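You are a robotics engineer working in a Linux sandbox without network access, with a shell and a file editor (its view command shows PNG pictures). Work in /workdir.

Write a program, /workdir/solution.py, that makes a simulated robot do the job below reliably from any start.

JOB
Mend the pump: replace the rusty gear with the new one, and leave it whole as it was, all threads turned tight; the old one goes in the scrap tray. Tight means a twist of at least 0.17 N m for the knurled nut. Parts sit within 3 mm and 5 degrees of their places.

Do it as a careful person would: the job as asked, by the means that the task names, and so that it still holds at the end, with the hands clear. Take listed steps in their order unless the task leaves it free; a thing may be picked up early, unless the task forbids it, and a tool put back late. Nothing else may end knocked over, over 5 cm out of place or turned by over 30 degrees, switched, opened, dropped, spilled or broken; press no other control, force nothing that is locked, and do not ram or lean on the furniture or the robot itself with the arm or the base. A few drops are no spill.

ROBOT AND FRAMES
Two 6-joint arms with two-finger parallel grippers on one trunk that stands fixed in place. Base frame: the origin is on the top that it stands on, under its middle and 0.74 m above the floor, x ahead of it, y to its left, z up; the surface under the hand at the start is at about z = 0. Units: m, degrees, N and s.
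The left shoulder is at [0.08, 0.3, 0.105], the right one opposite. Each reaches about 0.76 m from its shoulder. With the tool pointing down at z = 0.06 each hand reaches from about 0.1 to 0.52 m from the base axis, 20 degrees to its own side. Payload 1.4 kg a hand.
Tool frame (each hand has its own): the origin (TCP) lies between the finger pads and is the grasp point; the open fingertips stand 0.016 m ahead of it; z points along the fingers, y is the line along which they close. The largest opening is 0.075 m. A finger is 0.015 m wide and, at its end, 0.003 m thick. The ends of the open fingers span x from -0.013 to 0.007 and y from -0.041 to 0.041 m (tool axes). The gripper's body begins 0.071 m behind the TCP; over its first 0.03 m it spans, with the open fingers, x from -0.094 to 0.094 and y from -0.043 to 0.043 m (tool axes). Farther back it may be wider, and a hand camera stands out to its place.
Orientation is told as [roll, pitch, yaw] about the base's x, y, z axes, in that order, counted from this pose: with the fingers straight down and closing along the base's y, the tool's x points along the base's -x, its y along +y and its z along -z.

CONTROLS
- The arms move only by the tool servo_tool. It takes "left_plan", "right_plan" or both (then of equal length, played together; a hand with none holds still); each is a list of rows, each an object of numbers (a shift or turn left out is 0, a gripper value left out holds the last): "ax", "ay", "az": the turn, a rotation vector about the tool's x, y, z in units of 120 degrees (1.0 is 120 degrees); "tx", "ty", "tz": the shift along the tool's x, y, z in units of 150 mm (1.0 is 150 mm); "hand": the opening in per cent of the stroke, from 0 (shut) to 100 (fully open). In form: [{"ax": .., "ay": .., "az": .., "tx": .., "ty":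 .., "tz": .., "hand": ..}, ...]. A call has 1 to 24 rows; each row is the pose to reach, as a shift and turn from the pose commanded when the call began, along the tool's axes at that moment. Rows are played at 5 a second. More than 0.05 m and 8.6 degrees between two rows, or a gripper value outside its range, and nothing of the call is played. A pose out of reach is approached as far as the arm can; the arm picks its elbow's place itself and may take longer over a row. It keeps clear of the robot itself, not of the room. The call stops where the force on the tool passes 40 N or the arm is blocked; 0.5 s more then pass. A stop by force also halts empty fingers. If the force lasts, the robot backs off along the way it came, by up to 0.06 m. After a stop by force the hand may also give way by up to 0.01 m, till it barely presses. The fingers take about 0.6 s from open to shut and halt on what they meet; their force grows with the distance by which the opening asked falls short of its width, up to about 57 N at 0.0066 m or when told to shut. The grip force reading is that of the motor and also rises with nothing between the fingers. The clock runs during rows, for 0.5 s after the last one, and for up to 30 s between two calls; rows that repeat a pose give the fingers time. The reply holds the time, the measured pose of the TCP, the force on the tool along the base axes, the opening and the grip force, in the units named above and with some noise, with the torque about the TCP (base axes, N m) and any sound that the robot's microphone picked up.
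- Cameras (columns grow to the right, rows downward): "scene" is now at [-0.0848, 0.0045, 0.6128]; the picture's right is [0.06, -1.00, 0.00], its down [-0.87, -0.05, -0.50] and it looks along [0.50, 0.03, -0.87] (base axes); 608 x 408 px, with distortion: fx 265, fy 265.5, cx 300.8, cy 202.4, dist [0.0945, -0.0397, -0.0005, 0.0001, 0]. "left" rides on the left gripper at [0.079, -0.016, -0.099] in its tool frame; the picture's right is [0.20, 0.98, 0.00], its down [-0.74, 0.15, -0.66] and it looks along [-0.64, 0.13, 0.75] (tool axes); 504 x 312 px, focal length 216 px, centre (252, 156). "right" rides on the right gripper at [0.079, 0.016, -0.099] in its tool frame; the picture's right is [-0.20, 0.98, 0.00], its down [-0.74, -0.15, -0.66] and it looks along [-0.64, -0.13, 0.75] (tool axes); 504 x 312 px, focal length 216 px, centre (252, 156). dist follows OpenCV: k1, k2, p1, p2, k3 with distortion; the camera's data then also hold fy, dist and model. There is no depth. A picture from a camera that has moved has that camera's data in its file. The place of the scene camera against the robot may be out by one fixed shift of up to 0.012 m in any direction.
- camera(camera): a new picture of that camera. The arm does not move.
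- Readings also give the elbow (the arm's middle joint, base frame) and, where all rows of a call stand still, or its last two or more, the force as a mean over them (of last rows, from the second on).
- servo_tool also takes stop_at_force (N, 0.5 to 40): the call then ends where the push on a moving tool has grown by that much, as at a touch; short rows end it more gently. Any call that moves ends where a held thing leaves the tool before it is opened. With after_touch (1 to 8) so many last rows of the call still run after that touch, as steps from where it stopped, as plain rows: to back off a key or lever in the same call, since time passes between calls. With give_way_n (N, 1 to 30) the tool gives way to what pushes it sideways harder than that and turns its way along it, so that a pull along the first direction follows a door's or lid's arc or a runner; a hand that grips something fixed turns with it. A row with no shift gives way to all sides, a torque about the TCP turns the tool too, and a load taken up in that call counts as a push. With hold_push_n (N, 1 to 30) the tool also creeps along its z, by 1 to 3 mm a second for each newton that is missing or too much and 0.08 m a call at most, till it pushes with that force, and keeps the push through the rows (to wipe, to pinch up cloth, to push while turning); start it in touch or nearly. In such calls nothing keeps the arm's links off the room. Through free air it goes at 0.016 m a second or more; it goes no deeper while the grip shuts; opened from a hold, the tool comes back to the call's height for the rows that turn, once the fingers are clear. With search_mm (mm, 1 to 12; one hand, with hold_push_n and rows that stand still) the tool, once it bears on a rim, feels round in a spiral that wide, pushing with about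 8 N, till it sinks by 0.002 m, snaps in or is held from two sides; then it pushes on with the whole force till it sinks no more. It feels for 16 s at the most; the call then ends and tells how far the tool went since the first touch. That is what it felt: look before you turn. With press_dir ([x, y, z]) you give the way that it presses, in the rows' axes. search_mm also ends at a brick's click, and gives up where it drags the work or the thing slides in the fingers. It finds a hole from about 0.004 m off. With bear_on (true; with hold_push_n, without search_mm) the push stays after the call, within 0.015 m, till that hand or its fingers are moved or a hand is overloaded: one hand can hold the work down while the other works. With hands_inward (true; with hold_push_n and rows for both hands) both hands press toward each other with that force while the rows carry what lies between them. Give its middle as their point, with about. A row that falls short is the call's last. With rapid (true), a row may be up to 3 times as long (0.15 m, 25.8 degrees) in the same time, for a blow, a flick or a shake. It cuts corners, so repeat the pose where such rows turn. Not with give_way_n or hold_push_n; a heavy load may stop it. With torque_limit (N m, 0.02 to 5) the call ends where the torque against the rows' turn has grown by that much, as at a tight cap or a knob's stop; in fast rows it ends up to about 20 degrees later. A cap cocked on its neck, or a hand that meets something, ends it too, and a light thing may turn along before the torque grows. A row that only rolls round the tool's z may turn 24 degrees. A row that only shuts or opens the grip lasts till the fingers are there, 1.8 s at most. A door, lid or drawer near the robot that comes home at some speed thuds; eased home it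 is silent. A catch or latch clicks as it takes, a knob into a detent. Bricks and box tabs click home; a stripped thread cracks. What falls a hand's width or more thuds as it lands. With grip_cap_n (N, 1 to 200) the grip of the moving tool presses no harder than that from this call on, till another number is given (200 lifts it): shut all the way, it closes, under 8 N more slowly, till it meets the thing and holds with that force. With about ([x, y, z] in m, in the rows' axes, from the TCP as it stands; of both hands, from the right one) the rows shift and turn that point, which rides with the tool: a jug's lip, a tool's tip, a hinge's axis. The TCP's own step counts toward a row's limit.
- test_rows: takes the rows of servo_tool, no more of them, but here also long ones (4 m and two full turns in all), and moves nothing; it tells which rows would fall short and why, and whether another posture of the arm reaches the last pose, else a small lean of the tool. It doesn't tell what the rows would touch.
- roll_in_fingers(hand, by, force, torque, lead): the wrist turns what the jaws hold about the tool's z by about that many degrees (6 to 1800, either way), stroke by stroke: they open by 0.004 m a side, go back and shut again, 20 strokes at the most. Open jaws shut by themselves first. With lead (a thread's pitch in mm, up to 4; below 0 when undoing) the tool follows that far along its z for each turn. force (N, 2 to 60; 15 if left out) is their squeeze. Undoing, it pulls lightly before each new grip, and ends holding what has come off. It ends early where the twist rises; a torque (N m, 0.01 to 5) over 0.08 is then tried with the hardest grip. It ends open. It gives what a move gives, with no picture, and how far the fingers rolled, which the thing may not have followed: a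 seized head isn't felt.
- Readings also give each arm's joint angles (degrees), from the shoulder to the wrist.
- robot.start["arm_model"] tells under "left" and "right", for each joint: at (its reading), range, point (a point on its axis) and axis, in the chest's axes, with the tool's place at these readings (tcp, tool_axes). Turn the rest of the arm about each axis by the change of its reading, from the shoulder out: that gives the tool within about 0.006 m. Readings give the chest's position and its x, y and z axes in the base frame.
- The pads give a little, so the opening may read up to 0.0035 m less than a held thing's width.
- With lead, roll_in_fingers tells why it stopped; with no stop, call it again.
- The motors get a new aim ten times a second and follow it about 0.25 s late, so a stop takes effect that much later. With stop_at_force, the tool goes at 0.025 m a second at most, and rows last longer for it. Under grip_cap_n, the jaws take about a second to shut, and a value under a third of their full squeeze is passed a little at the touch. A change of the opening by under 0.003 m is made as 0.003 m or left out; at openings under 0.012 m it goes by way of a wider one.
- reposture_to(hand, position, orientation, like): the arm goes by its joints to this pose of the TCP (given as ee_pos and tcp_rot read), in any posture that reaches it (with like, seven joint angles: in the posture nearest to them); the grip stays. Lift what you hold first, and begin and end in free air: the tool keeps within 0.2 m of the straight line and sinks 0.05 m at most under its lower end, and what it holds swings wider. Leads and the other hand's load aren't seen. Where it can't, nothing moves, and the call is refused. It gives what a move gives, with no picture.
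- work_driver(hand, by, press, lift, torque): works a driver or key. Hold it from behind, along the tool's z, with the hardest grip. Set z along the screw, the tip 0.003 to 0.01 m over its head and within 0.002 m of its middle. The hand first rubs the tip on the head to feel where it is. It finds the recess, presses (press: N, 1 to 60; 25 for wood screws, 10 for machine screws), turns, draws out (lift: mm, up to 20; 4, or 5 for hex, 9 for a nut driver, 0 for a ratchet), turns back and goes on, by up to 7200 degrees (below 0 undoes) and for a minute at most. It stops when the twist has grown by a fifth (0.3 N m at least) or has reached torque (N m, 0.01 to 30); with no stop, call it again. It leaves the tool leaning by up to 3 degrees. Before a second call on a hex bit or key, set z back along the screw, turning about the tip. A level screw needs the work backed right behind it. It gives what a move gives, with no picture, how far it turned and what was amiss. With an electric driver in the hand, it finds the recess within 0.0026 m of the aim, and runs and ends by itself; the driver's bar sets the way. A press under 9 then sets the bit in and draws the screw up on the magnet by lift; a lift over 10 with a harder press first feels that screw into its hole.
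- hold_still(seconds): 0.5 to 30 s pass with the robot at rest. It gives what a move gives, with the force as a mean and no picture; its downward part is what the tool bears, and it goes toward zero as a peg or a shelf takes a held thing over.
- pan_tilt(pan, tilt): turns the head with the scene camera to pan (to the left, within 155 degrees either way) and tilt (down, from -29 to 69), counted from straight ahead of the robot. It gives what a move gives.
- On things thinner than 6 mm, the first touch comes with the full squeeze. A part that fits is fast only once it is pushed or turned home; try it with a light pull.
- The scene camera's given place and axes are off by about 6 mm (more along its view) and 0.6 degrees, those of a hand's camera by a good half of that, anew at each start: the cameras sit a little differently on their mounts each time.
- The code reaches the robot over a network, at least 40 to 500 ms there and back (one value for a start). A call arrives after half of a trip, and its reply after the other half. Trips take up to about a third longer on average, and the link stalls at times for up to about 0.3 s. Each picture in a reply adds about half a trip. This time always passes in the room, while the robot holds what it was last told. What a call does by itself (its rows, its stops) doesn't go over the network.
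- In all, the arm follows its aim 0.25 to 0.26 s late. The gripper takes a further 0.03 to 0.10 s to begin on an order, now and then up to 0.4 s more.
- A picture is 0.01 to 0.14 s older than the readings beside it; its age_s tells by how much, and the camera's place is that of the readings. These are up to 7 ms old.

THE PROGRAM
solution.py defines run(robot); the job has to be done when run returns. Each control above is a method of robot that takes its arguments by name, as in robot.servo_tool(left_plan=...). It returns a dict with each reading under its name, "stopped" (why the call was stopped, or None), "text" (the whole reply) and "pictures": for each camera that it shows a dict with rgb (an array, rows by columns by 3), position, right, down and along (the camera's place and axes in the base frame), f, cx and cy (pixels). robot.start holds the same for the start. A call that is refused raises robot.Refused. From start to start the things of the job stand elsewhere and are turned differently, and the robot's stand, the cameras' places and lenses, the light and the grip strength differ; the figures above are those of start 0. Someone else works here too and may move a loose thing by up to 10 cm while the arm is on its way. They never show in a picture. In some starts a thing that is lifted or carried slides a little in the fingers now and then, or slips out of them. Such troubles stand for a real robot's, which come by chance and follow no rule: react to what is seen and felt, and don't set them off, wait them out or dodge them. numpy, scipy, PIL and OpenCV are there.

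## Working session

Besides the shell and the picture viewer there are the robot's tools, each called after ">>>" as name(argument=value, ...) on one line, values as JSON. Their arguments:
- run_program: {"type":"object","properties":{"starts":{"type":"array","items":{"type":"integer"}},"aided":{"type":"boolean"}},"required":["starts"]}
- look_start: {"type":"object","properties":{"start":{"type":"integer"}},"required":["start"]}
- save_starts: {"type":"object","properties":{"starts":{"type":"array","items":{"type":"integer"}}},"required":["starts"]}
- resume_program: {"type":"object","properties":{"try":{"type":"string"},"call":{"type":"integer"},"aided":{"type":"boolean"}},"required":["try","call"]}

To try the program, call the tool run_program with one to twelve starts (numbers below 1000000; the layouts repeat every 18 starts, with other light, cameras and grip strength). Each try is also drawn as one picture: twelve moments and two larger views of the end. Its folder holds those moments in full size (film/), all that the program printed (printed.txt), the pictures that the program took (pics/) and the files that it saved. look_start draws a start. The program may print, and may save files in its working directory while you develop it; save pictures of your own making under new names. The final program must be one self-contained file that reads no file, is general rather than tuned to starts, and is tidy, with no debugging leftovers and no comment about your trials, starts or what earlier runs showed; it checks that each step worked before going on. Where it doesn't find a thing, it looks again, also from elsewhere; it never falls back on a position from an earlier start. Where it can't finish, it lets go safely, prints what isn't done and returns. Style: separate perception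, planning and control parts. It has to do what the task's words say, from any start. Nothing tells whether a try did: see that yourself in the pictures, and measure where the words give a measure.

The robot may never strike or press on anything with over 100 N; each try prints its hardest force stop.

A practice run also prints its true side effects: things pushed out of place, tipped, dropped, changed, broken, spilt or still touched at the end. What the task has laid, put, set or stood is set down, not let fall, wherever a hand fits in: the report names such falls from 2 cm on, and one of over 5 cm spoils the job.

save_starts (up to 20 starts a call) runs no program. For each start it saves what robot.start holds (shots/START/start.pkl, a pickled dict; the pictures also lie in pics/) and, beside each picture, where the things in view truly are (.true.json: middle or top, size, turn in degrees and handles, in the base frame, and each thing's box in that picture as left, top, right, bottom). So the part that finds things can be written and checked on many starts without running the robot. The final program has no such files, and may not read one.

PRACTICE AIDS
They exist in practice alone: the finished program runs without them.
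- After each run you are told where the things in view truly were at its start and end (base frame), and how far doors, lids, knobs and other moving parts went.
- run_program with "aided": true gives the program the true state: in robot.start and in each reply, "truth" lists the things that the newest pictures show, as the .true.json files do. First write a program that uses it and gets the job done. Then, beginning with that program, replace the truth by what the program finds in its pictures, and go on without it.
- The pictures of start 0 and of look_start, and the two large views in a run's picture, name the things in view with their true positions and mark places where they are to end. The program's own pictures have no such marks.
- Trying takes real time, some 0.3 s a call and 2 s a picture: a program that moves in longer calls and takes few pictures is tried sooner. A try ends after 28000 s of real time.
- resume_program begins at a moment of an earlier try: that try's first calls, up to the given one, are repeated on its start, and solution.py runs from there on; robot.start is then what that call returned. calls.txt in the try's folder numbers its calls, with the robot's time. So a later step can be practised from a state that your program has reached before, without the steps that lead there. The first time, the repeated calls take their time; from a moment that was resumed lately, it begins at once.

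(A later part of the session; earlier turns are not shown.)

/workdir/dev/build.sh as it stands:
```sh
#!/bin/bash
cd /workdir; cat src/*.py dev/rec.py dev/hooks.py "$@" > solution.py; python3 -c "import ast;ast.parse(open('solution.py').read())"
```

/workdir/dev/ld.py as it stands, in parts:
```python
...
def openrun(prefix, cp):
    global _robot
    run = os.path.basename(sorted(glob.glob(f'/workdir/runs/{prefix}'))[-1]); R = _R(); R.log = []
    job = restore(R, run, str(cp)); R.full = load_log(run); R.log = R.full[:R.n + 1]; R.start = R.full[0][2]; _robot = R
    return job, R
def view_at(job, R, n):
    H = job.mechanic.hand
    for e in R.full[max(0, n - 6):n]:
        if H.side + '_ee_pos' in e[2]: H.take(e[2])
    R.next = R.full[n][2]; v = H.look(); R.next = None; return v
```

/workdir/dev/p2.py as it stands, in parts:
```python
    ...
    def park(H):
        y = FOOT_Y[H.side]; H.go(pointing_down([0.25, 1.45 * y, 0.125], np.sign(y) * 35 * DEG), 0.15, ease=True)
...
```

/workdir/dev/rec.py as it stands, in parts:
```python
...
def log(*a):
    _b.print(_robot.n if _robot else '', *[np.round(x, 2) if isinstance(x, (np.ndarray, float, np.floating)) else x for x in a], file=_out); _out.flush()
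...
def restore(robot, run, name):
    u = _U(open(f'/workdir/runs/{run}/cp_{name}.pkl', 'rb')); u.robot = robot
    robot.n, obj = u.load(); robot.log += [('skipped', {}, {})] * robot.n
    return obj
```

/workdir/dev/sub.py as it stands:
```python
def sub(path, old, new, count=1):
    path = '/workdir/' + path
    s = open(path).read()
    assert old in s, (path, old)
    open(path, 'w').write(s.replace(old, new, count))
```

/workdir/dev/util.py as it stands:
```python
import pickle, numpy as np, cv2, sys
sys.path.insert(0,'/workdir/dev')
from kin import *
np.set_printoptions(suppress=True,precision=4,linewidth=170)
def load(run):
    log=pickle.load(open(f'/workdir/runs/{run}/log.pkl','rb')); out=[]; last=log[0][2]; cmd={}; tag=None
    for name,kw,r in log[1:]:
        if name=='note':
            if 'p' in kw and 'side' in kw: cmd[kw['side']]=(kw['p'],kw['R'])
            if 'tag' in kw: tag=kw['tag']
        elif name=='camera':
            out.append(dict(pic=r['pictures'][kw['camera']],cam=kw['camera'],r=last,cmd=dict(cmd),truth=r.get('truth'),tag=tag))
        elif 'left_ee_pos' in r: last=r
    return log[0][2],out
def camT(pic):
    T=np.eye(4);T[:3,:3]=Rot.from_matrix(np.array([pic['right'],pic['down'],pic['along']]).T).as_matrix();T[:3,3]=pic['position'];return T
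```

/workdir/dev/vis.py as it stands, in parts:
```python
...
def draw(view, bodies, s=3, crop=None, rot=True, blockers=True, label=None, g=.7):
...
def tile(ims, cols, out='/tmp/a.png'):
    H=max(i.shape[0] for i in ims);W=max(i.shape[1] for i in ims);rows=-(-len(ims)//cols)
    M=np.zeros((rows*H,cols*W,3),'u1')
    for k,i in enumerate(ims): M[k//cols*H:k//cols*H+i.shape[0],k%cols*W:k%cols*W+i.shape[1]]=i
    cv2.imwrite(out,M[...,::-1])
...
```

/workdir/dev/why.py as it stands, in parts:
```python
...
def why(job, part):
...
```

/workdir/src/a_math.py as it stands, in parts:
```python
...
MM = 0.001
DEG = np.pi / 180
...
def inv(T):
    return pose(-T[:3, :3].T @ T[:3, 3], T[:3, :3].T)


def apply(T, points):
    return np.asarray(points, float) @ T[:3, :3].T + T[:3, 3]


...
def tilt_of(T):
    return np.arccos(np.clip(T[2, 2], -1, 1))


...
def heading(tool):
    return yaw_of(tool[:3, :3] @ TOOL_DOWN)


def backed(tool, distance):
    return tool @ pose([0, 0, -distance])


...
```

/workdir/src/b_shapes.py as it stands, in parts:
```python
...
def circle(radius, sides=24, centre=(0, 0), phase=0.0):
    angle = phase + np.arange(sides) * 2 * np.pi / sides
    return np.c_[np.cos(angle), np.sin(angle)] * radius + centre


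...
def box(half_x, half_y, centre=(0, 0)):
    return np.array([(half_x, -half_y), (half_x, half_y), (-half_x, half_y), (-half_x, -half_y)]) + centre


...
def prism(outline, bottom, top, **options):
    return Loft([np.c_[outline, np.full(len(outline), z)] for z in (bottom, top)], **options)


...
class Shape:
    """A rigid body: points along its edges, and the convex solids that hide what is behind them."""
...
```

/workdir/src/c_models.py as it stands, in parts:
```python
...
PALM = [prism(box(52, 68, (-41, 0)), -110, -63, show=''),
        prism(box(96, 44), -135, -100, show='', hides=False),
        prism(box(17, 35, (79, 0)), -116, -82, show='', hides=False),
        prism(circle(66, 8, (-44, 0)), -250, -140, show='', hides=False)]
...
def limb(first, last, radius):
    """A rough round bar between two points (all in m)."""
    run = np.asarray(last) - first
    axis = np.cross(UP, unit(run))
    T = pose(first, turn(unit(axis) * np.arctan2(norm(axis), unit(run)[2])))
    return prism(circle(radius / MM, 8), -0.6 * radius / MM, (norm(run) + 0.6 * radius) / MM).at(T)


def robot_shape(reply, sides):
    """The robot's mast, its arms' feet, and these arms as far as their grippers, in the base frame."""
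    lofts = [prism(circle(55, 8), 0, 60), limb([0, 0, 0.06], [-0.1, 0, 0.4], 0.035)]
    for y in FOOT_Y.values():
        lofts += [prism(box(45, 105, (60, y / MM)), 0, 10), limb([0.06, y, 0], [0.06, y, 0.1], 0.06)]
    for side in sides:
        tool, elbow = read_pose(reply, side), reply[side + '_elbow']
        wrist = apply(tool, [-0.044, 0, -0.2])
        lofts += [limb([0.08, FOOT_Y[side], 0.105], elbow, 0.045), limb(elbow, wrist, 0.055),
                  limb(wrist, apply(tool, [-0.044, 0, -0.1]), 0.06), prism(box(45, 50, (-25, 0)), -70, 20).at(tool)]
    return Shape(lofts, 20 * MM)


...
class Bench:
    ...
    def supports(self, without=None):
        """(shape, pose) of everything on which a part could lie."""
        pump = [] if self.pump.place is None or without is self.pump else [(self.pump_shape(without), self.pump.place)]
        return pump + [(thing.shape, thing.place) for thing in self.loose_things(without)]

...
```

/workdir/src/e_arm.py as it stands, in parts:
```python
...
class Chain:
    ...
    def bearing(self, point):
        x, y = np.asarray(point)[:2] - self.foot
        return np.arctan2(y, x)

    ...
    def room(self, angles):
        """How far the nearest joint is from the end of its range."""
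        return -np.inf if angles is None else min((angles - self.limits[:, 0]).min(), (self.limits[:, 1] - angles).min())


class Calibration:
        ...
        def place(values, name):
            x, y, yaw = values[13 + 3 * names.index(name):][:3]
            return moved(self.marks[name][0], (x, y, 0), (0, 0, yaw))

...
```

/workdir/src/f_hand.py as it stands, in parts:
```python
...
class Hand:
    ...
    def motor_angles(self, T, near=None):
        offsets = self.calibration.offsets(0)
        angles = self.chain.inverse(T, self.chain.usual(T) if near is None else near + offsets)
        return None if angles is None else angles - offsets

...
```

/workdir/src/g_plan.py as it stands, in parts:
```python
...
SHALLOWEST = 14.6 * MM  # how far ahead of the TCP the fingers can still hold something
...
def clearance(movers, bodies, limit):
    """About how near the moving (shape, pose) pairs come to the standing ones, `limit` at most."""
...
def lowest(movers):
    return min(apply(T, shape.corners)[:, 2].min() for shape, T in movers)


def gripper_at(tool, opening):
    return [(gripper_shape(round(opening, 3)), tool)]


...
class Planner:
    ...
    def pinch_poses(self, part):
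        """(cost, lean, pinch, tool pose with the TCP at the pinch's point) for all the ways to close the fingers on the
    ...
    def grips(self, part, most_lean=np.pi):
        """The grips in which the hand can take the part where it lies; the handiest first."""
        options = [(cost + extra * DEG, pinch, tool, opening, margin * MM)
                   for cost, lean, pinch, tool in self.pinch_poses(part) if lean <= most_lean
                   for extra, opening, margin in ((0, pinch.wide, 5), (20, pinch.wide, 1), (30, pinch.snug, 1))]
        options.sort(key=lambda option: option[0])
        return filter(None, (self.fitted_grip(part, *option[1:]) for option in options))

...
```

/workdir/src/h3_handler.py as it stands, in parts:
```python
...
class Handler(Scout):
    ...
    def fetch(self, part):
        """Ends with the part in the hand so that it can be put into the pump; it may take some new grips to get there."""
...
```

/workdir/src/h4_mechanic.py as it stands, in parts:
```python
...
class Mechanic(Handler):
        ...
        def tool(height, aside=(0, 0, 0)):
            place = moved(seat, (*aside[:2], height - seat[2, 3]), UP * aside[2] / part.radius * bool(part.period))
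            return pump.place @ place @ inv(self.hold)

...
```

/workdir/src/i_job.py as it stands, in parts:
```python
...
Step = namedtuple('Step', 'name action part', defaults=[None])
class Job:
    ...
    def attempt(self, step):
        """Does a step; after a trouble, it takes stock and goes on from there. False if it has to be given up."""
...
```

View /tmp/m.png

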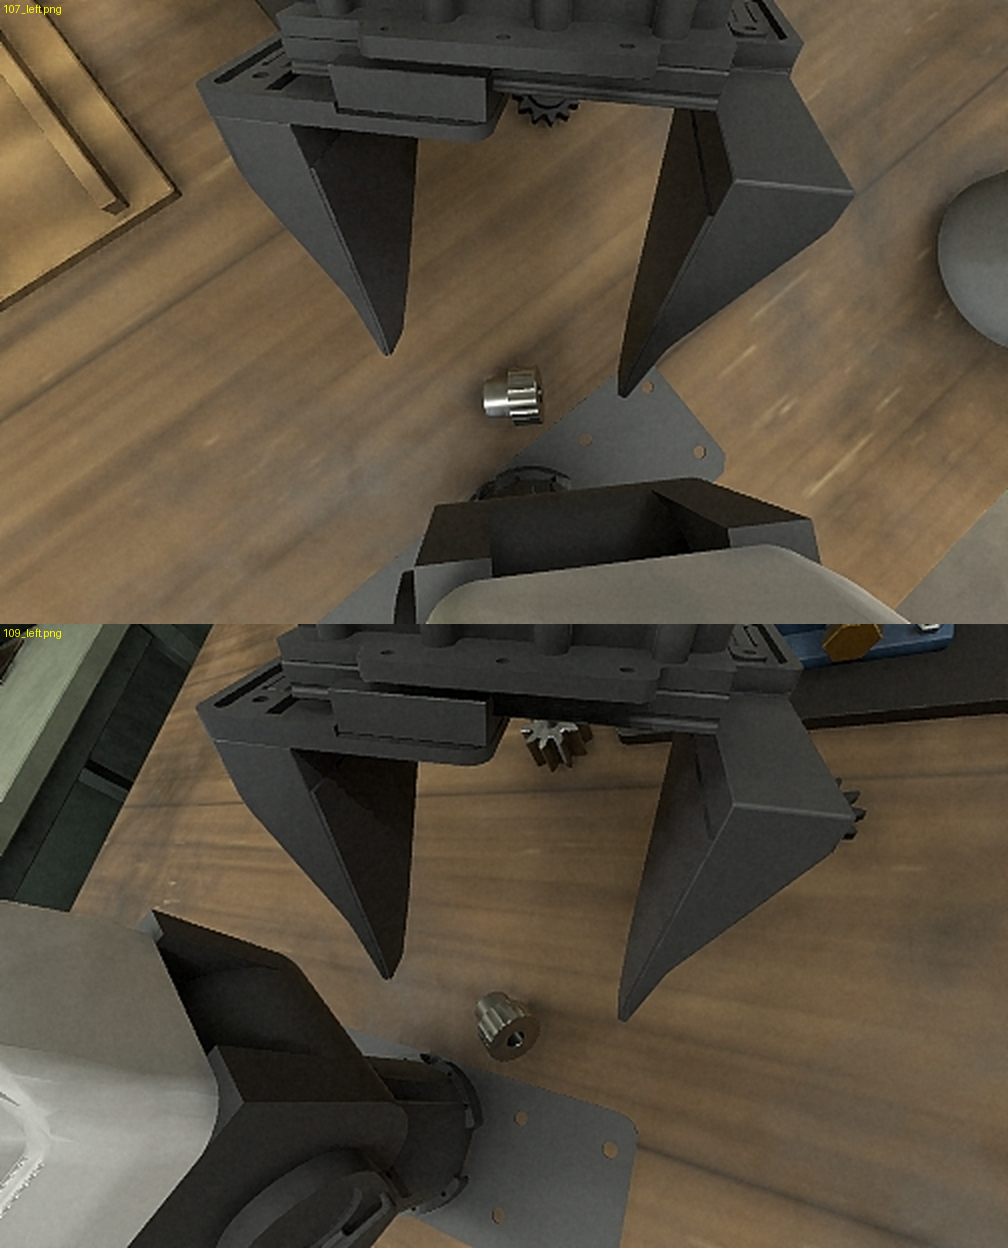

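```bash
cd /workdir && cat dev/ld.py && sed -n 1,200p src/d_z_lying.py
```

```text
import os,sys,glob,pickle
_cwd=os.getcwd(); os.chdir('/tmp')
__name__='__ld__'
exec(compile(open('/workdir/solution.py').read(),'solution','exec'))
os.chdir(_cwd)
_src=open('/workdir/dev/vis.py').read(); exec(_src[_src.index('def draw'):_src.index('def read_pose')])
def log(*a): print(*[np.round(x, 2) if isinstance(x, (np.ndarray, float, np.floating)) else x for x in a])
def load_log(run):
    out = []
    for a, b, r in pickle.load(open(f'/workdir/runs/{run}/log.pkl', 'rb')):
        if a == 'note': continue
        for p in (r.get('pictures') or {}).values():
            if isinstance(p['rgb'], bytes): p['rgb'] = cv2.imdecode(np.frombuffer(p['rgb'], 'u1'), cv2.IMREAD_UNCHANGED)
        out.append((a, b, r))
    return out
class Diverged(BaseException): pass
class _R:
    """Replays a log."""
    class Refused(Exception): pass
    next = None; stop = 10 ** 9
    def __getattr__(s, name):
        def g(**kw):
            if s.next is not None: return s.next
            s.n += 1
            if s.n > s.stop or s.n >= len(s.full) or s.full[s.n][0] != name: raise Diverged(f'{s.n} {name}')
            s.log = s.full[:s.n + 1]; return s.full[s.n][2]
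        return g
def checkpoint(*a): pass
def openrun(prefix, cp):
    global _robot
    run = os.path.basename(sorted(glob.glob(f'/workdir/runs/{prefix}'))[-1]); R = _R(); R.log = []
    job = restore(R, run, str(cp)); R.full = load_log(run); R.log = R.full[:R.n + 1]; R.start = R.full[0][2]; _robot = R
    return job, R
def view_at(job, R, n):
    H = job.mechanic.hand
    for e in R.full[max(0, n - 6):n]:
        if H.side + '_ee_pos' in e[2]: H.take(e[2])
    R.next = R.full[n][2]; v = H.look(); R.next = None; return v


# ======================================================================================
# Perception: finding a part that has fallen and may lie any way up, on anything
# ======================================================================================

def attitudes(part):
    """Poses about the part's middle that coarsely cover all the ways it may lie."""
    if part.is_round:
        phases = np.arange(3 if part.period else 1) * part.period / 3
        turns = [turn(UP * azimuth) @ turn([tilt, 0, 0]) @ turn(UP * phase)
                 for tilt in np.arange(0, 91 if part.two_faced else 181, 18) * DEG
                 for azimuth in np.linspace(0, 360 * DEG, int(18 * np.sin(tilt)) + 1, endpoint=False) for phase in phases]
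    else:
        rolls = (0, 30, -30, 60, -60, 90) + (() if part.two_faced else (-90, 125, -125, 160, -160))
        leans = np.array([(0, roll, 0) for roll in rolls] + [(pitch, 0, 0) for pitch in (22, -22, 45, -45)]) * DEG
        turns = [turn(UP * yaw) @ turn(lean) for lean in leans for yaw in np.arange(0, part.period - 1e-6, 10 * DEG)]
    return [pose(rotation=rotation) @ pose(-part.middle) for rotation in turns]


def unexplained(view, bodies):
    """1 for the pixels that lie neither on the hand nor on an edge of a known body (these are in the camera)."""
    known = cv2.dilate(view.silhouette(view.blockers), np.ones((7, 7), np.uint8))
    for shape, T in bodies:
        index = view.visible(shape, T, [body for body in bodies if body[0] is not shape])
        ends = [view.project(apply(T, shape.points[index] + side * shape.steps[index])) for side in (-0.5, 0.5)]
        cv2.polylines(known, np.round(np.stack(ends, 1)).astype(np.int32), False, 1, 4)
    return 1 - known


def merit(view, part, T, others=(), chance=0.15):
    """The length of the part's outline (T is in the camera) that has edges under it beyond what chance gives."""
    index = view.visible(part.marked, T, others)
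    if len(index) < 8:
        return 0.0
    _, pixels, normals, weights = view.outline(part.marked, T, index)
    lengths = weights / part.marked.weights[index] * norm(T[:3, 3]) / view.focal[0]
    return (view.match(pixels, normals, 0.8)[1] - chance) @ lengths


def likely_poses(view, part, point, count):
    """The best (merit, pose) of the part with its middle near this point, by one picture."""
    guesses = [inv(view.place) @ pose(point) @ attitude for attitude in attitudes(part)]
    pixels = int((9 * MM + 0.35 * part.radius) * view.focal[0] / norm(point - view.place[:3, 3])) + 2
    hits = [(score, k, shift) for k, T in enumerate(guesses) for score, shift in view.sweep(part.marked, T, pixels, (), 1.5, 1)]
    fits = []
    for _, k, shift in sorted(hits, key=lambda hit: -hit[0])[:3 * count]:
        T = view.swung(guesses[k], shift, part.middle)
        T, _ = view.fit(part.shape, T, T @ pose(part.middle), np.r_[[8 * MM] * 3, [12 * DEG] * 3],
                        spreads=(2.5, 2, 1.5, 1, 0.7, 0.7))
        fits.append((merit(view, part, T), view.place @ T))
    return sorted(fits, key=lambda fit: -fit[0])[:count]


def gaps(points, bodies):
    """How far each point is from the bench and these bodies."""
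    return np.min([points[:, 2]] + [shape.distances(apply(inv(place), points)) for shape, place in bodies], 0)


def unrest(part, T, supports, walls):
    """A length that grows as a part in this pose would hang in the air, be sunk in something or topple."""
    points = apply(T, part.shape.skin)
    below = gaps(points, supports)
    around = np.minimum(below, gaps(points, walls))
    feet = cv2.convexHull((points[around < max(around.min(), 0) + 3 * MM, :2] / MM).astype(np.float32))
    overhang = -cv2.pointPolygonTest(feet, (points.mean(0)[:2] / MM).tolist(), True) * MM
    return 3 * max(0.0, max(below.min(), -around.min()) - 4.5 * MM) + np.clip(overhang, 0, 10 * MM)


def fit_together(views, part, T):
    """Fits the part to several pictures at once."""
    shape, backs = part.shape, [inv(view.place) for view in views]
    damping = np.diag(np.r_[[4 * MM] * 3, [8 * DEG] * 3] ** -2.0)
    for spread in (3.5, 2.5, 1.8, 1.3):
        shown = [view.visible(shape, back @ T) for view, back in zip(views, backs)]
        for _ in range(3):
            frame = pose(apply(T, part.middle))
            stiffness, force = map(sum, zip(*(view.pull(shape, back @ T, index, back @ frame, spread)
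                                              for view, back, index in zip(views, backs, shown))))
            T = frame @ twist_pose(np.linalg.solve(stiffness + damping, force)) @ inv(frame) @ T
    return T


def follow_up(view, part, bodies):
    """Pose and score of a part that lies, any way up, very near its known place."""
    expected, others = inv(view.place) @ part.place, in_camera(view, bodies)

    def fitter(T, shift):
        T = view.swung(T, shift, part.middle)
        return view.fit(part.shape, T, pose(apply(T, part.middle)), np.r_[[2.5 * MM] * 3, [2 * DEG] * 3], others)

    T, score = view.search(part.shape, [expected], 9, fitter, others, tries=2)
    return view.place @ T, score


class Hunt:
    """The latest pictures taken in search of one part, and what they tell together."""

    def __init__(self, part, bench):
        self.part, self.bench, self.supports, self.walls = part, bench, bench.supports(part), bench.walls()
        if bench.tray.place is not None:
            self.supports.append((TRAY_FLOOR, bench.tray.place))
        self.views = []
        self.ruled_out = [apply(other.place, other.middle) for other in bench.loose_parts(part)]
        if part.is_round:
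            mounted = [apply(other.seat, other.middle) for other in (*bench.nuts, bench.sprocket) if other.mounted]
            self.ruled_out += list(apply(bench.pump.place, [(0, SHAFT_Y * MM, 40 * MM), *mounted]))
        self.ruled_out += [first for first, second in itertools.combinations(part.misses, 2) if norm(first - second) < 8 * MM]

    def add(self, view):
        """Takes in a picture, and maps what no known body accounts for in it: edges that run all ways, or, as a flat
        part has few of them, its tint."""
        part, pump = self.part, self.bench.pump
        view.others = in_camera(view, self.bench.bodies(part))
        if part.is_round:
            xx, yy, xy = cv2.GaussianBlur(view.grain * unexplained(view, view.others)[..., None], (0, 0), 7).transpose(2, 0, 1)
            view.oddness = xx + yy - np.hypot(xx - yy, 2 * xy)
        else:
            alike = view.others[:1] if norm(part.tint - pump.tint) < 0.1 else []
            tinted = likeness(view.colours, part.tint) * (1 - view.silhouette(view.blockers + alike))
            view.oddness = cv2.GaussianBlur(tinted, (0, 0), 14)
        self.views = self.views[-5:] + [view]

    @staticmethod
    def shows(view, point):
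        seen = apply(inv(view.place), [point + UP * 6 * MM])
        return (0.03 < seen[0, 2] and norm(seen) < 0.42 and view.inside(view.project(seen), 10)[0]
                and not view.hidden(seen, view.blockers + view.others, -3 * MM)[0])

    def showing(self, point):
        """The pictures that show this point, the nearest last."""
        return sorted((view for view in self.views if self.shows(view, point)), key=lambda view: -norm(view.place[:3, 3] - point))

    def has_room(self, point):
        """Whether the part's middle can be at this point."""
        return (-5 * MM < gaps(point[None], self.supports)[0] < self.part.radius + 7 * MM and gaps(point[None], self.walls)[0] > 0
                and all(norm(point - other) > 16 * MM for other in self.ruled_out))

    def odd_points(self, view):
        """Points behind the odd spots of a picture at which a small thing could lie."""
        eye = view.place[:3, 3]
        rows, columns = np.nonzero((view.oddness >= cv2.dilate(view.oddness, np.ones((15, 15)))) & (view.oddness > 0.12))
        points = [eye + ray * (z - eye[2]) / ray[2] for ray in view.rays(np.c_[columns, rows]) @ view.place[:3, :3].T
                  for z in np.array([12, 24, 38, 55, 70, 85]) * MM if ray[2] < -0.2]
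        return [point for point in points if self.has_room(point) and self.shows(view, point)]

    def oddness(self, point):
        values = [view.sample(view.oddness, view.project(apply(inv(view.place), [point])))[0] for view in self.showing(point)]
        return np.exp(np.mean(np.log(np.maximum(values + [0.1], 0.02))))

    def leads(self, count):
        """Points where the part's middle may be, the likeliest first. The cover's tint does not stand out on the pump."""
        points = sorted((point for view in self.views[-3:] for point in self.odd_points(view)), key=self.oddness, reverse=True)
        if self.part is self.bench.cover:
            points[1:1] = apply(self.bench.pump.place, np.array([(0, 0, 75), (45, 0, 35), (-45, 0, 35)]) * MM)
        chosen, apart = [], max(20 * MM, 0.5 * self.part.radius)
        for point in points:
            if all(norm(point - other) > apart for other in self.ruled_out + chosen):
                chosen.append(point)
        return chosen[:count]

    def joint_merit(self, views, T, chance=0.15):
        part, merits = self.part, []
        for view in views:
            seen = inv(view.place) @ T
            seen, _ = view.fit(part.shape, seen, seen @ pose(part.middle), np.r_[[0.7 * MM] * 3, [1 * DEG] * 3], view.others,
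                               spreads=(1.2, 0.8))
            merits.append(merit(view, part, seen, view.others, chance))
        return np.mean(merits) - unrest(part, T, self.supports, self.walls)

    def worth(self, views, T):
        """Over 1 where the pictures leave no doubt that the part is in this pose."""
        part = self.part
        tints = [tint for view in views if (tint := view.tint_of(part.shape, inv(view.place) @ T)) is not None]
        if not tints or not self.has_room(apply(T, part.middle)):
            return 0.0
        return self.joint_merit(views, T) / part.evidence * (1 if norm(np.median(tints, 0) - part.tint) < 0.21 else 0.4)

    def identify(self, point):
        """Worth and pose of the part near this point."""
        part, views = self.part, self.showing(point)[-3:]
        poses = [fit_together(views, part, T) for view in views for _, T in likely_poses(view, part, point, 14 // len(views))]
        poses = [T for T in poses if self.has_room(apply(T, part.middle))]
        if not poses:
            return 0.0, pose(point)
        poses.sort(key=lambda T: -self.joint_merit(views, T))
        if part.two_faced:
            T = poses[0] if poses[0][2, 2] > 0 else poses[0] @ part.turned_over
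        else:
            rivals = [fit_together(views, part, T @ spin(yaw) @ part.turned_over) for T in poses[:2] for yaw in (0, np.pi)]
            T = max(poses[:2] + rivals, key=lambda T: self.joint_merit(views, T, 0.35))
        return self.worth(views, T), T
```

```bash
cd /workdir && grep -n "def draw" -A22 dev/vis.py && cat > /tmp/t.py <<'E'
exec(open('/workdir/dev/ld.py').read())
job,R=openrun('035_start62','t3')
ims=[]
sh=Shape([prism(box(38, 100, (60, 300)), 0, 2), prism(circle(38, 16, (60, 300)), 0, 20), prism(circle(38, 16, (60, 300)), 20, 50)])
for n in (81,83):
    v=view_at(job,R,n)
    ims.append(draw(v,[(sh,inv(v.place))]))
tile(ims,1)
E
OMP_NUM_THREADS=1 python3 /tmp/t.py
```

```text
6:def draw(view, bodies, s=3, crop=None, rot=True, blockers=True, label=None, g=.7):
7-    im=cv2.resize(((view.rgb/255.)**g*255).astype('u1'),None,fx=s,fy=s,interpolation=cv2.INTER_CUBIC)
8-    cols=[(0,255,0),(255,0,255),(255,255,0),(0,255,255),(255,80,80),(255,255,255)]
9-    for k,(sh,T) in enumerate(bodies):
10-        idx=view.visible(sh,T,[b for j,b in enumerate(bodies) if j!=k],blockers)
11-        for u,v in (view.project(apply(T,sh.points[idx]))+.5)*s-.5:
12-            u,v=int(round(u)),int(round(v)); im[v:v+(2 if s>3 else 1),u:u+2]=cols[k%6]
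13-    if rot: im=im[::-1,::-1]
14-    if crop is not None:
15-        x0,y0,x1,y1=[int(c*s) for c in crop]; im=im[y0:y1,x0:x1]
16-    im=np.ascontiguousarray(im)
17-    if label: cv2.putText(im,label,(4,14),cv2.FONT_HERSHEY_SIMPLEX,.45,(255,255,0),1,cv2.LINE_AA)
18-    return im
19-def tile(ims, cols, out='/tmp/a.png'):
20-    H=max(i.shape[0] for i in ims);W=max(i.shape[1] for i in ims);rows=-(-len(ims)//cols)
21-    M=np.zeros((rows*H,cols*W,3),'u1')
22-    for k,i in enumerate(ims): M[k//cols*H:k//cols*H+i.shape[0],k%cols*W:k%cols*W+i.shape[1]]=i
23-    cv2.imwrite(out,M[...,::-1])
24-def read_pose(r,side):
25-    return pose(r[side+'_ee_pos'],Rotation.from_euler('xyz',r[side+'_tcp_rot'],degrees=True).as_matrix()@TOOL_DOWN)
```

```bash
cd /workdir && sed -i 's/inv(v.place))\]))/inv(v.place))],s=2))/' /tmp/t.py && OMP_NUM_THREADS=1 python3 /tmp/t.py
```

```text
(no output)
```

View /tmp/a.png

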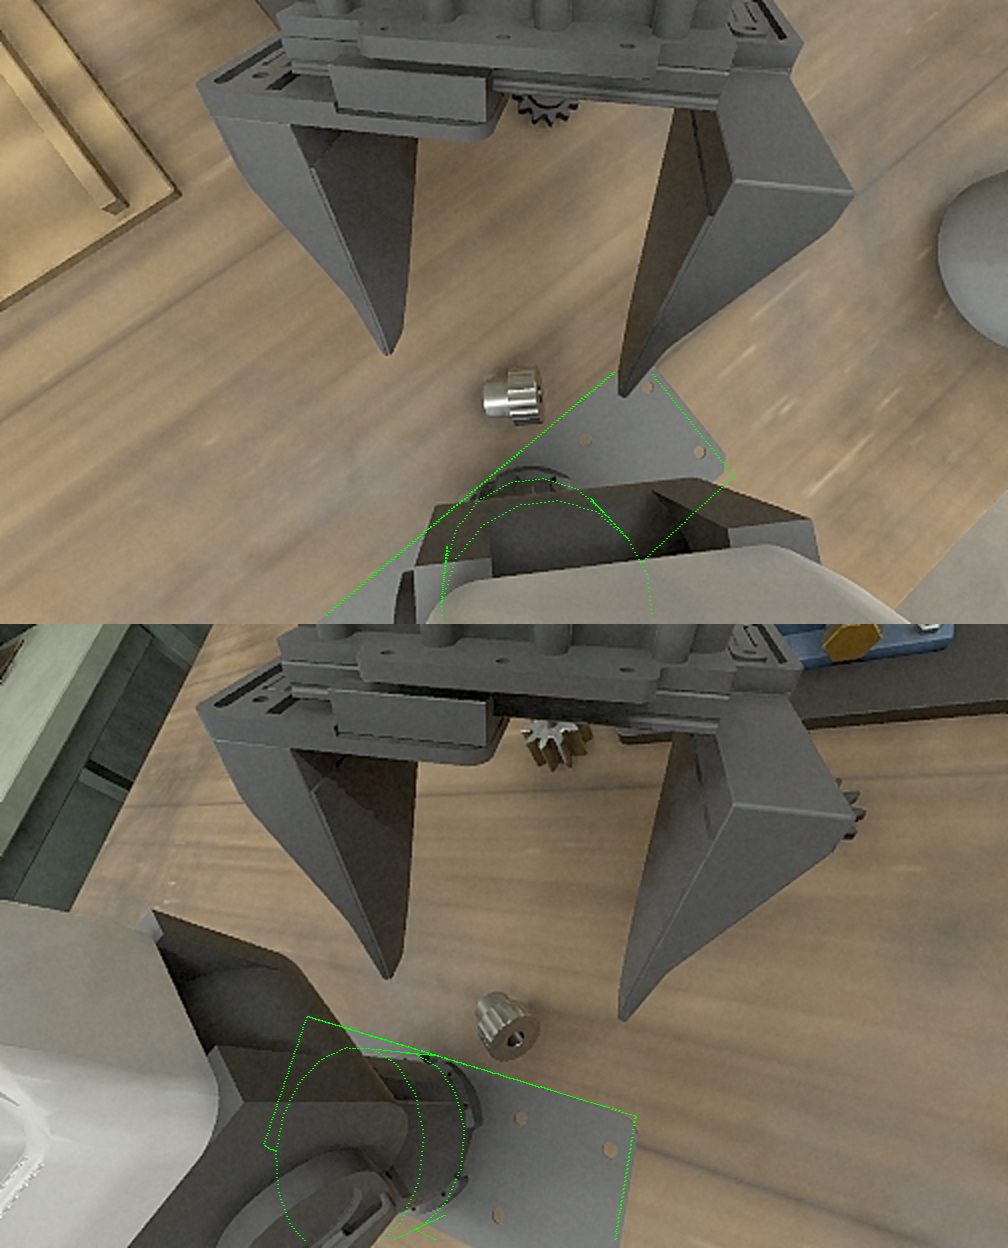

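```bash
cd /workdir && python3 - <<'E'
exec(open('/workdir/dev/sub.py').read())
sub('src/c_models.py', "[prism(box(45, 105, (60, y / MM)), 0, 10), limb([0.06, y, 0], [0.06, y, 0.1], 0.06)]", "[prism(box(38, 100, (60, y / MM)), 0, 2), prism(circle(45, 12, (60, y / MM)), 0, 130)]")
E
cat > dev/r.py <<'E'
def main(robot):
    job = restore(robot, '035_start62', 't3'); M = job.mechanic; nut = job.bench.nuts[0]
    job.bench.robot = [(robot_shape(M.idle.reply, [M.idle.side]), np.eye(4))]
    global _robot; _robot = robot
    def go(): M.fetch(nut); M.park(nut)
    log(job.attempt(Step('fetch', go, nut)))
E
dev/build.sh dev/r.py; cat > /tmp/t.py <<'E'
import sys; sys.argv=sys.argv[:1]
exec(open('/workdir/dev/why.py').read())
job,R=openrun('035_start62','t3'); R.next={'text':''}; M=job.mechanic
job.bench.robot = [(robot_shape(M.idle.reply, [M.idle.side]), np.eye(4))]
why(job, job.bench.nuts[0])
for g in itertools.islice(M.planner.grips(job.bench.nuts[0]),8): print(g.tool[:3,3]/MM, 180-tilt_of(g.tool)/DEG, heading(g.tool)/DEG, g.pinch.width, g.opening)
E
OMP_NUM_THREADS=1 python3 /tmp/t.py; cat dev/rec.py | head -70; grep -n "" runs/035_start62/calls.txt | tail -22
```

```text
first nut [128.29650745 273.0692595    7.88256953] 0.0 76.03441057070526 leaflet [512.27021952 186.96908142]
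   scrap tray [ 369. -168.    0.] 0
   ribbed rest [375. 382.   0.] 0
   new gear [283. 275.  -1.] 0
   sprocket [234. 151.   2.] 0
    (0, 'pump/robot') 40
    (0, 'reach') 30
    (0, 'too shallow') 88
    (0, 'way in / body / ok') 10
    (1, 'pump/robot') 1
    (1, 'reach') 21
    (1, 'self') 49
    (1, 'too shallow') 97
    (2, 'pump/robot') 6
    (2, 'reach') 9
    (2, 'too shallow') 7
    (2, 'way in / body / ok') 2
[118.42353575 249.27281107  21.98248334] 42.83398488935549 41.016932071962955 0.025500000000000002 0.0405
[119.99859709 250.19268676  23.07972518] 36.9846492006225 43.48773091516253 0.025500000000000002 0.0405
[120.07550126 249.58798531  23.8891057 ] 36.984649200622556 -136.5122690848375 0.025500000000000002 0.0405
[122.29916673 251.50925199  24.7138245 ] 31.208841718318467 46.66962555753063 0.025500000000000002 0.0405
[118.42353575 249.27281107  21.98248334] 42.83398488935549 41.016932071962955 0.025500000000000002 0.0405
[122.29916673 251.50925199  24.7138245 ] 31.208841718318524 -133.3303744424694 0.025500000000000002 0.0405
[119.92169293 250.7973882   22.27034465] 36.9846492006225 43.48773091516253 0.025500000000000002 0.0405
[118.42353575 249.27281107  21.98248334] 42.83398488935549 41.016932071962955 0.025500000000000002 0.0345

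import pickle as _pickle, builtins as _b
_robot = None
_out = open('log.txt', 'w')
def log(*a):
    _b.print(_robot.n if _robot else '', *[np.round(x, 2) if isinstance(x, (np.ndarray, float, np.floating)) else x for x in a], file=_out); _out.flush()
np.set_printoptions(suppress=True, linewidth=200)
class _Rec:
    def __init__(s, robot):
        s._r = robot; s.start = robot.start; s.Refused = robot.Refused; s.log = [('start', {}, robot.start)]; s.n = 0
    def __getattr__(s, name):
        f = getattr(s._r, name)
        def g(**kw):
            r = f(**kw); s.n += 1; s.log.append((name, kw, r)); return r
        return g
    def note(s, **kw): s.log.append(('note', kw, {}))
    def save(s):
        def small(r):
            return {**r, 'pictures': {k: {**p, 'rgb': cv2.imencode('.png', np.asarray(p['rgb']))[1].tobytes()} for k, p in r['pictures'].items()}} if r.get('pictures') else r
        _pickle.dump([(a, b, small(r)) for a, b, r in s.log], open('log.pkl', 'wb'))
def mmdeg(g): return np.r_[g[:3] / MM, g[3:] / DEG]
def brief(r):
    keep = [l for l in r['text'].split('\n') if not l.startswith(('left_', 'right_', 'chest', 'head', 'clock', 'left joints allow', 'right joints allow'))]
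    return ' | '.join(keep) + (' STOPPED:' + str(r['stopped']) if r['stopped'] else '')
def run(robot):
    rec = _Rec(robot)
    try: main(rec)
    finally: rec.save()
class _P(_pickle.Pickler):
    def persistent_id(s, o):
        if isinstance(o, _Rec): return 'robot'
        if _robot is not None and o is _robot.Refused: return 'refused'
        if isinstance(o, type) and globals().get(o.__name__) is o and o.__module__ == __name__: return 'class ' + o.__name__
class _U(_pickle.Unpickler):
    def persistent_load(s, p): return s.robot if p == 'robot' else s.robot.Refused if p == 'refused' else globals()[p[6:]]
def checkpoint(robot, name, obj):
    log('CHECKPOINT', name, 'call', robot.n)
    with open(f'cp_{name}.pkl', 'wb') as f: _P(f).dump((robot.n, obj))
def restore(robot, run, name):
    u = _U(open(f'/workdir/runs/{run}/cp_{name}.pkl', 'rb')); u.robot = robot
    robot.n, obj = u.load(); robot.log += [('skipped', {}, {})] * robot.n
    return obj
72:72 169.0 s servo_tool
73:73 169.1 s camera
74:74 171.8 s servo_tool
75:75 171.9 s camera
76:76 174.5 s servo_tool
77:77 174.6 s camera
78:78 180.4 s test_rows
79:79 180.5 s test_rows
80:80 184.7 s servo_tool
81:81 184.8 s camera
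82:82 189.0 s servo_tool
83:83 189.1 s camera
84:84 192.4 s test_rows
85:85 194.6 s servo_tool
86:86 196.0 s servo_tool
87:87 197.5 s test_rows
88:88 199.6 s servo_tool
89:89 201.1 s servo_tool
90:90 202.5 s test_rows
91:91 204.6 s servo_tool
92:92 206.0 s servo_tool
93:93 207.4 s test_rows
```

>>> resume_program(try="035_start62", call=84, aided=true)

```text
start 62: the program ran to its end; ended at 224 s after 166 calls; force stops 0; side effects: none; picture: runs/036_start62/film.png
truly, at the start (base frame, m): new gear middle [0.279, 0.276, 0.018], turned -150.0 degrees; brass wear plate middle [0.34, 0.15, 0.049], turned -90.0 degrees; pump cover middle [0.34, 0.15, 0.062], turned -90.0 degrees; knurled nut middle [0.34, 0.2, 0.073], turned -90.0 degrees; knurled nut middle [0.34, 0.1, 0.073], turned -90.0 degrees; drive sprocket middle [0.34, 0.165, 0.079], turned -90.0 degrees; scrap tray top [0.36, -0.16, 0.004], turned -90.0 degrees; ribbed rest middle [0.37, 0.385, 0.009], turned -90.0 degrees; scrap tray middle [0.36, -0.16, 0.015], turned -90.0 degrees; leaflet middle [0.599, 0.185, 0.133], turned -93.0 degrees
truly, at the end (base frame, m): long drive gear middle [0.34, 0.165, 0.056], turned -90.0 degrees; new gear middle [0.279, 0.276, 0.018], turned -150.0 degrees; brass wear plate middle [0.34, 0.15, 0.049], turned -90.0 degrees; pump cover middle [0.34, 0.15, 0.062], turned -90.0 degrees; knurled nut middle [0.119, 0.265, 0.012], turned -48.0 degrees; knurled nut middle [0.34, 0.1, 0.073], turned -90.0 degrees; drive sprocket middle [0.229, 0.156, 0.006], turned -90.0 degrees; scrap tray top [0.36, -0.16, 0.004], turned -90.0 degrees; ribbed rest middle [0.37, 0.385, 0.009], turned -90.0 degrees; scrap tray middle [0.36, -0.16,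 0.015], turned -90.0 degrees; leaflet middle [0.599, 0.185, 0.133], turned -93.0 degrees
Trying to fetch: the hand cannot get at the first nut.
Trying to fetch: the hand cannot get at the first nut.
Trying to fetch: the hand cannot get at the first nut.
Trying to fetch: the hand cannot get at the first nut.
```

```bash
cd /workdir && cat runs/036_start62/log.txt | head -30; python3 - <<'E'
import pickle
L=pickle.load(open('/workdir/runs/036_start62/log.pkl','rb'))
for a,b,r in L[85:108]:
    if a=='test_rows': print(r['text'][:400])
    else: print(a)
E
```

```text
124 TROUBLE 4 fetch | the hand cannot get at the first nut | go > fetch > pick_up > best_grip
124 CHECKPOINT t4 call 124
166 TROUBLE 5 fetch | the hand cannot get at the first nut | go > fetch > pick_up > best_grip
166 CHECKPOINT t5 call 166
208 TROUBLE 6 fetch | the hand cannot get at the first nut | go > fetch > pick_up > best_grip
208 CHECKPOINT t6 call 208
250 TROUBLE 7 fetch | the hand cannot get at the first nut | go > fetch > pick_up > best_grip
250 CHECKPOINT t7 call 250
250 False
left hand would fall short: row 1 (row 1: the arm would meet the robot's body; short by 0.042 m and 41.0 degrees; no clear posture reaches the last pose from here)
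left hand would fall short: row 1 (row 1: the arm would meet the robot's body; short by 0.043 m and 37.0 degrees; no clear posture reaches the last pose from here)
left hand would fall short: row 1 (row 1: the arm would meet the robot's body; short by 0.045 m and 109.0 degrees; no clear posture reaches the last pose from here)
left hand would fall short: row 1 (row 1: the arm would meet the robot's body; short by 0.044 m and 35.0 degrees; no clear posture reaches the last pose from here)
left hand would fall short: row 1 (row 1: the arm would meet the robot's body; short by 0.042 m and 41.0 degrees; no clear posture reaches the last pose from here)
left hand would fall short: row 1 (row 1: the arm would meet the robot's body; short by 0.044 m and 108.0 degrees; no clear posture reaches the last pose from here)
left hand would fall short: row 1 (row 1: the arm would meet the robot's body; short by 0.044 m and 37.0 degrees; no clear posture reaches the last pose from here)
left hand would fall short: row 1 (row 1: the arm would meet the robot's body; short by 0.042 m and 41.0 degrees; no clear posture reaches the last pose from here)
left hand would fall short: row 1 (row 1: the arm would meet the robot's body; short by 0.038 m and 26.0 degrees; no clear posture reaches the last pose from here)
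left hand would fall short: row 1 (row 1: the arm would meet the robot's body; short by 0.046 m and 110.0 degrees; no clear posture reaches the last pose from here; it does with the tool turned by [12.0, 10.0, 0.0] degrees about the base axes)
left hand would fall short: row 1 (row 1: the arm would meet the robot's body; short by 0.044 m and 37.0 degrees; no clear posture reaches the last pose from here)
left hand would fall short: row 1 (row 1: the arm would meet the robot's body; short by 0.046 m and 35.0 degrees; no clear posture reaches the last pose from here)
left hand would fall short: row 1 (row 1: the arm would meet the robot's body; short by 0.047 m and 108.0 degrees; no clear posture reaches the last pose from here)
left hand would fall short: row 1 (row 1: the arm would meet the robot's body; short by 0.05 m and 35.0 degrees; no clear posture reaches the last pose from here)
left hand would fall short: row 1 (row 1: the arm would meet the robot's body; short by 0.045 m and 105.0 degrees; no clear posture reaches the last pose from here)
left hand would fall short: row 1 (row 1: the arm would meet the robot's body; short by 0.046 m and 35.0 degrees; no clear posture reaches the last pose from here)
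left hand would fall short: row 1 (row 1: the arm would meet the robot's body; short by 0.028 m and 22.0 degrees; no clear posture reaches the last pose from here)
left hand would fall short: row 1 (row 1: the arm would meet the robot's body; short by 0.049 m and 33.0 degrees; no clear posture reaches the last pose from here)
left hand would fall short: row 1 (row 1: the arm would meet the robot's body; short by 0.031 m and 24.0 degrees; no clear posture reaches the last pose from here)
left hand would fall short: row 1 (row 1: the arm would meet the robot's body; short by 0.047 m and 108.0 degrees; no clear posture reaches the last pose from here)
left hand would fall short: row 1 (row 1: the arm would meet the robot's body; short by 0.048 m and 107.0 degrees; no clear posture reaches the last pose from here)
left hand would fall short: row 1 (row 1: the arm would meet the robot's body; short by 0.038 m and 26.0 degrees; no clear posture reaches the last pose from here)
left hand would fall short: row 1 (row 1: the arm would meet the robot's body; short by 0.046 m and 110.0 degrees; no clear posture reaches the last pose from here; it does with the tool turned by [12.0, 10.0, 0.0] degrees about the base axes)
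```

```bash
cd /workdir && cat > /tmp/t.py <<'E'
import sys; sys.argv=sys.argv[:1]
exec(open('/workdir/dev/why.py').read())
job,R=openrun('035_start62','t3'); R.next={'text':''}; M=job.mechanic; P=M.planner; hand=M.hand; B=job.bench
job.bench.robot = [(robot_shape(M.idle.reply, [M.idle.side]), np.eye(4))]
part=B.nuts[0]; print(part.place[:3,2], hand.chain.bearing(part.place[:3,3])/DEG, hand.chain.limits/DEG)
for cost, lean, pinch, tool in P.pinch_poses(part):
    if pinch.axis!='z': continue
    bottom = lowest([(part.shape, part.place)]); floor = (bottom if bottom < 5 * MM else 0) + 0.3 * MM
    deepest = max(pinch.depth, (floor - lowest(gripper_at(tool, pinch.width+4*MM))) / -tool[2, 2])
    a=hand.motor_angles(backed(tool,deepest))
    T=backed(tool,min(deepest,SHALLOWEST))
    log(heading(tool)/DEG, tool[:3,2], deepest/MM, None if a is None else a/DEG, hand.chain.room(a)/DEG, clearance(gripper_at(T,pinch.snug),B.robot,0.05)/MM, clearance(gripper_at(T,pinch.snug),B.supports(part),0.05)/MM, min(apply(T, loft.rings)[..., 2].min() for loft in PALM)/MM)
E
OMP_NUM_THREADS=1 python3 /tmp/t.py
```

```text
[-0.51828471 -0.8204489   0.24133911] -21.59292153266784 [[-148.  173.]
 [ -88.  118.]
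 [   2.  175.]
 [ -88.   88.]
 [   2.  178.]
 [-118.  118.]]
141.62 [-0.71  0.25 -0.66] 15.33 [ 20.48   3.35 139.24  86.63  92.33 158.34] -40.34 13.74 4.93 -1.87
142.48 [-0.65  0.2  -0.73] 10.4 [ 18.37  -3.73 143.17  84.13  91.83 156.89] -38.89 4.09 13.58 8.89
143.56 [-0.57  0.12 -0.81] 10.12 [ 14.92 -13.16 146.82  82.51  91.07 154.32] -36.32 -7.14 24.38 26.57
144.74 [-0.46  0.03 -0.89] 9.65 [  9.7  -24.09 150.76  81.46  89.99 150.09] -32.09 -20.95 39.36 45.69
146.24 [-0.3  -0.09 -0.95] 8.79 [ -1.56 -38.73 155.6   81.64  87.95 140.22] -22.22 -28.96 50.0 60.3
147.72 [-0.13 -0.2  -0.97] 7.64 [-24.12 -51.07 159.79  83.78  84.78 119.03] -1.03 -30.25 50.0 62.92
149.19 [ 0.05 -0.31 -0.95] 8.22 [-66.64 -52.81 163.12  86.14  82.81  77.45] 1.86 -38.86 50.0 43.21
150.7 [ 0.23 -0.4  -0.89] 8.45 [-103.94  -39.71  165.9    81.3    85.68   41.4 ] 6.7 -37.37 50.0 21.0
151.87 [ 0.35 -0.46 -0.81] 8.37 [-118.93  -24.63  166.8    73.78   87.95 -332.22] -214.22 -35.67 50.0 3.3
152.96 [ 0.46 -0.5  -0.73] 23.64 [-127.66  -10.62  163.08   71.06   89.83   20.56] 11.92 -36.23 50.0 -8.01
153.53 [ 0.51 -0.52 -0.69] 36.19 [-130.86   -4.    159.8    71.51   90.58   18.15] 15.2 -35.72 50.0 -16.2
153.82 [ 0.53 -0.53 -0.66] 43.14 [-132.24   -0.76  157.92   72.04   90.9    17.17] 15.76 -35.42 50.0 -20.28
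-26.18 [ 0.53 -0.53 -0.66] 15.33 [ -94.52  -35.46  163.68   93.58   63.76 -135.39] -17.39 -35.64 50.0 -1.87
-26.47 [ 0.51 -0.52 -0.69] 10.48 [ -85.52  -40.37  164.11   92.46   59.74 -126.46] -8.46 -31.19 50.0 -0.08
-27.04 [ 0.46 -0.5  -0.73] 10.4 [ -71.19  -47.74  162.93   90.37   56.11 -110.26] -2.37 -28.47 50.0 8.89
-28.13 [ 0.35 -0.46 -0.81] 10.12 [-40.14 -58.26 160.97  80.65  56.82 -72.92] 7.35 -24.86 50.0 26.57
-29.3 [ 0.23 -0.4  -0.89] 9.65 [-14.6  -57.09 159.46  71.26  65.54 -46.02] 15.54 -23.37 50.0 45.69
-30.81 [ 0.05 -0.31 -0.95] 8.79 [  3.25 -44.57 156.55  64.94  74.3  -30.75] 18.45 -36.29 50.0 60.3
-32.28 [-0.13 -0.2  -0.97] 7.64 [ 12.54 -29.39 152.58  62.5   79.21 -24.11] 22.42 -28.89 31.43 62.92
-33.76 [-0.3  -0.09 -0.95] 8.22 [ 18.13 -14.53 147.53  63.11  82.26 -20.77] 24.89 -14.02 24.33 43.21
-35.26 [-0.46  0.03 -0.89] 8.45 [ 22.1   -0.39 142.16  65.38  84.35 -18.81] 22.62 -1.83 7.82 21.0
-36.44 [-0.57  0.12 -0.81] 8.37 [ 24.48   9.72 138.06  67.84  85.54 -17.86] 20.16 6.48 4.74 3.3
-37.52 [-0.65  0.2  -0.73] 23.64 [ 25.93  18.09 131.11  74.09  86.7  -17.56] 13.91 13.81 5.65 -8.01
-38.38 [-0.71  0.25 -0.66] 43.14 [ 26.85  24.66 123.82  80.57  87.56 -17.43] 7.43 13.83 -0.19 -20.28
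```

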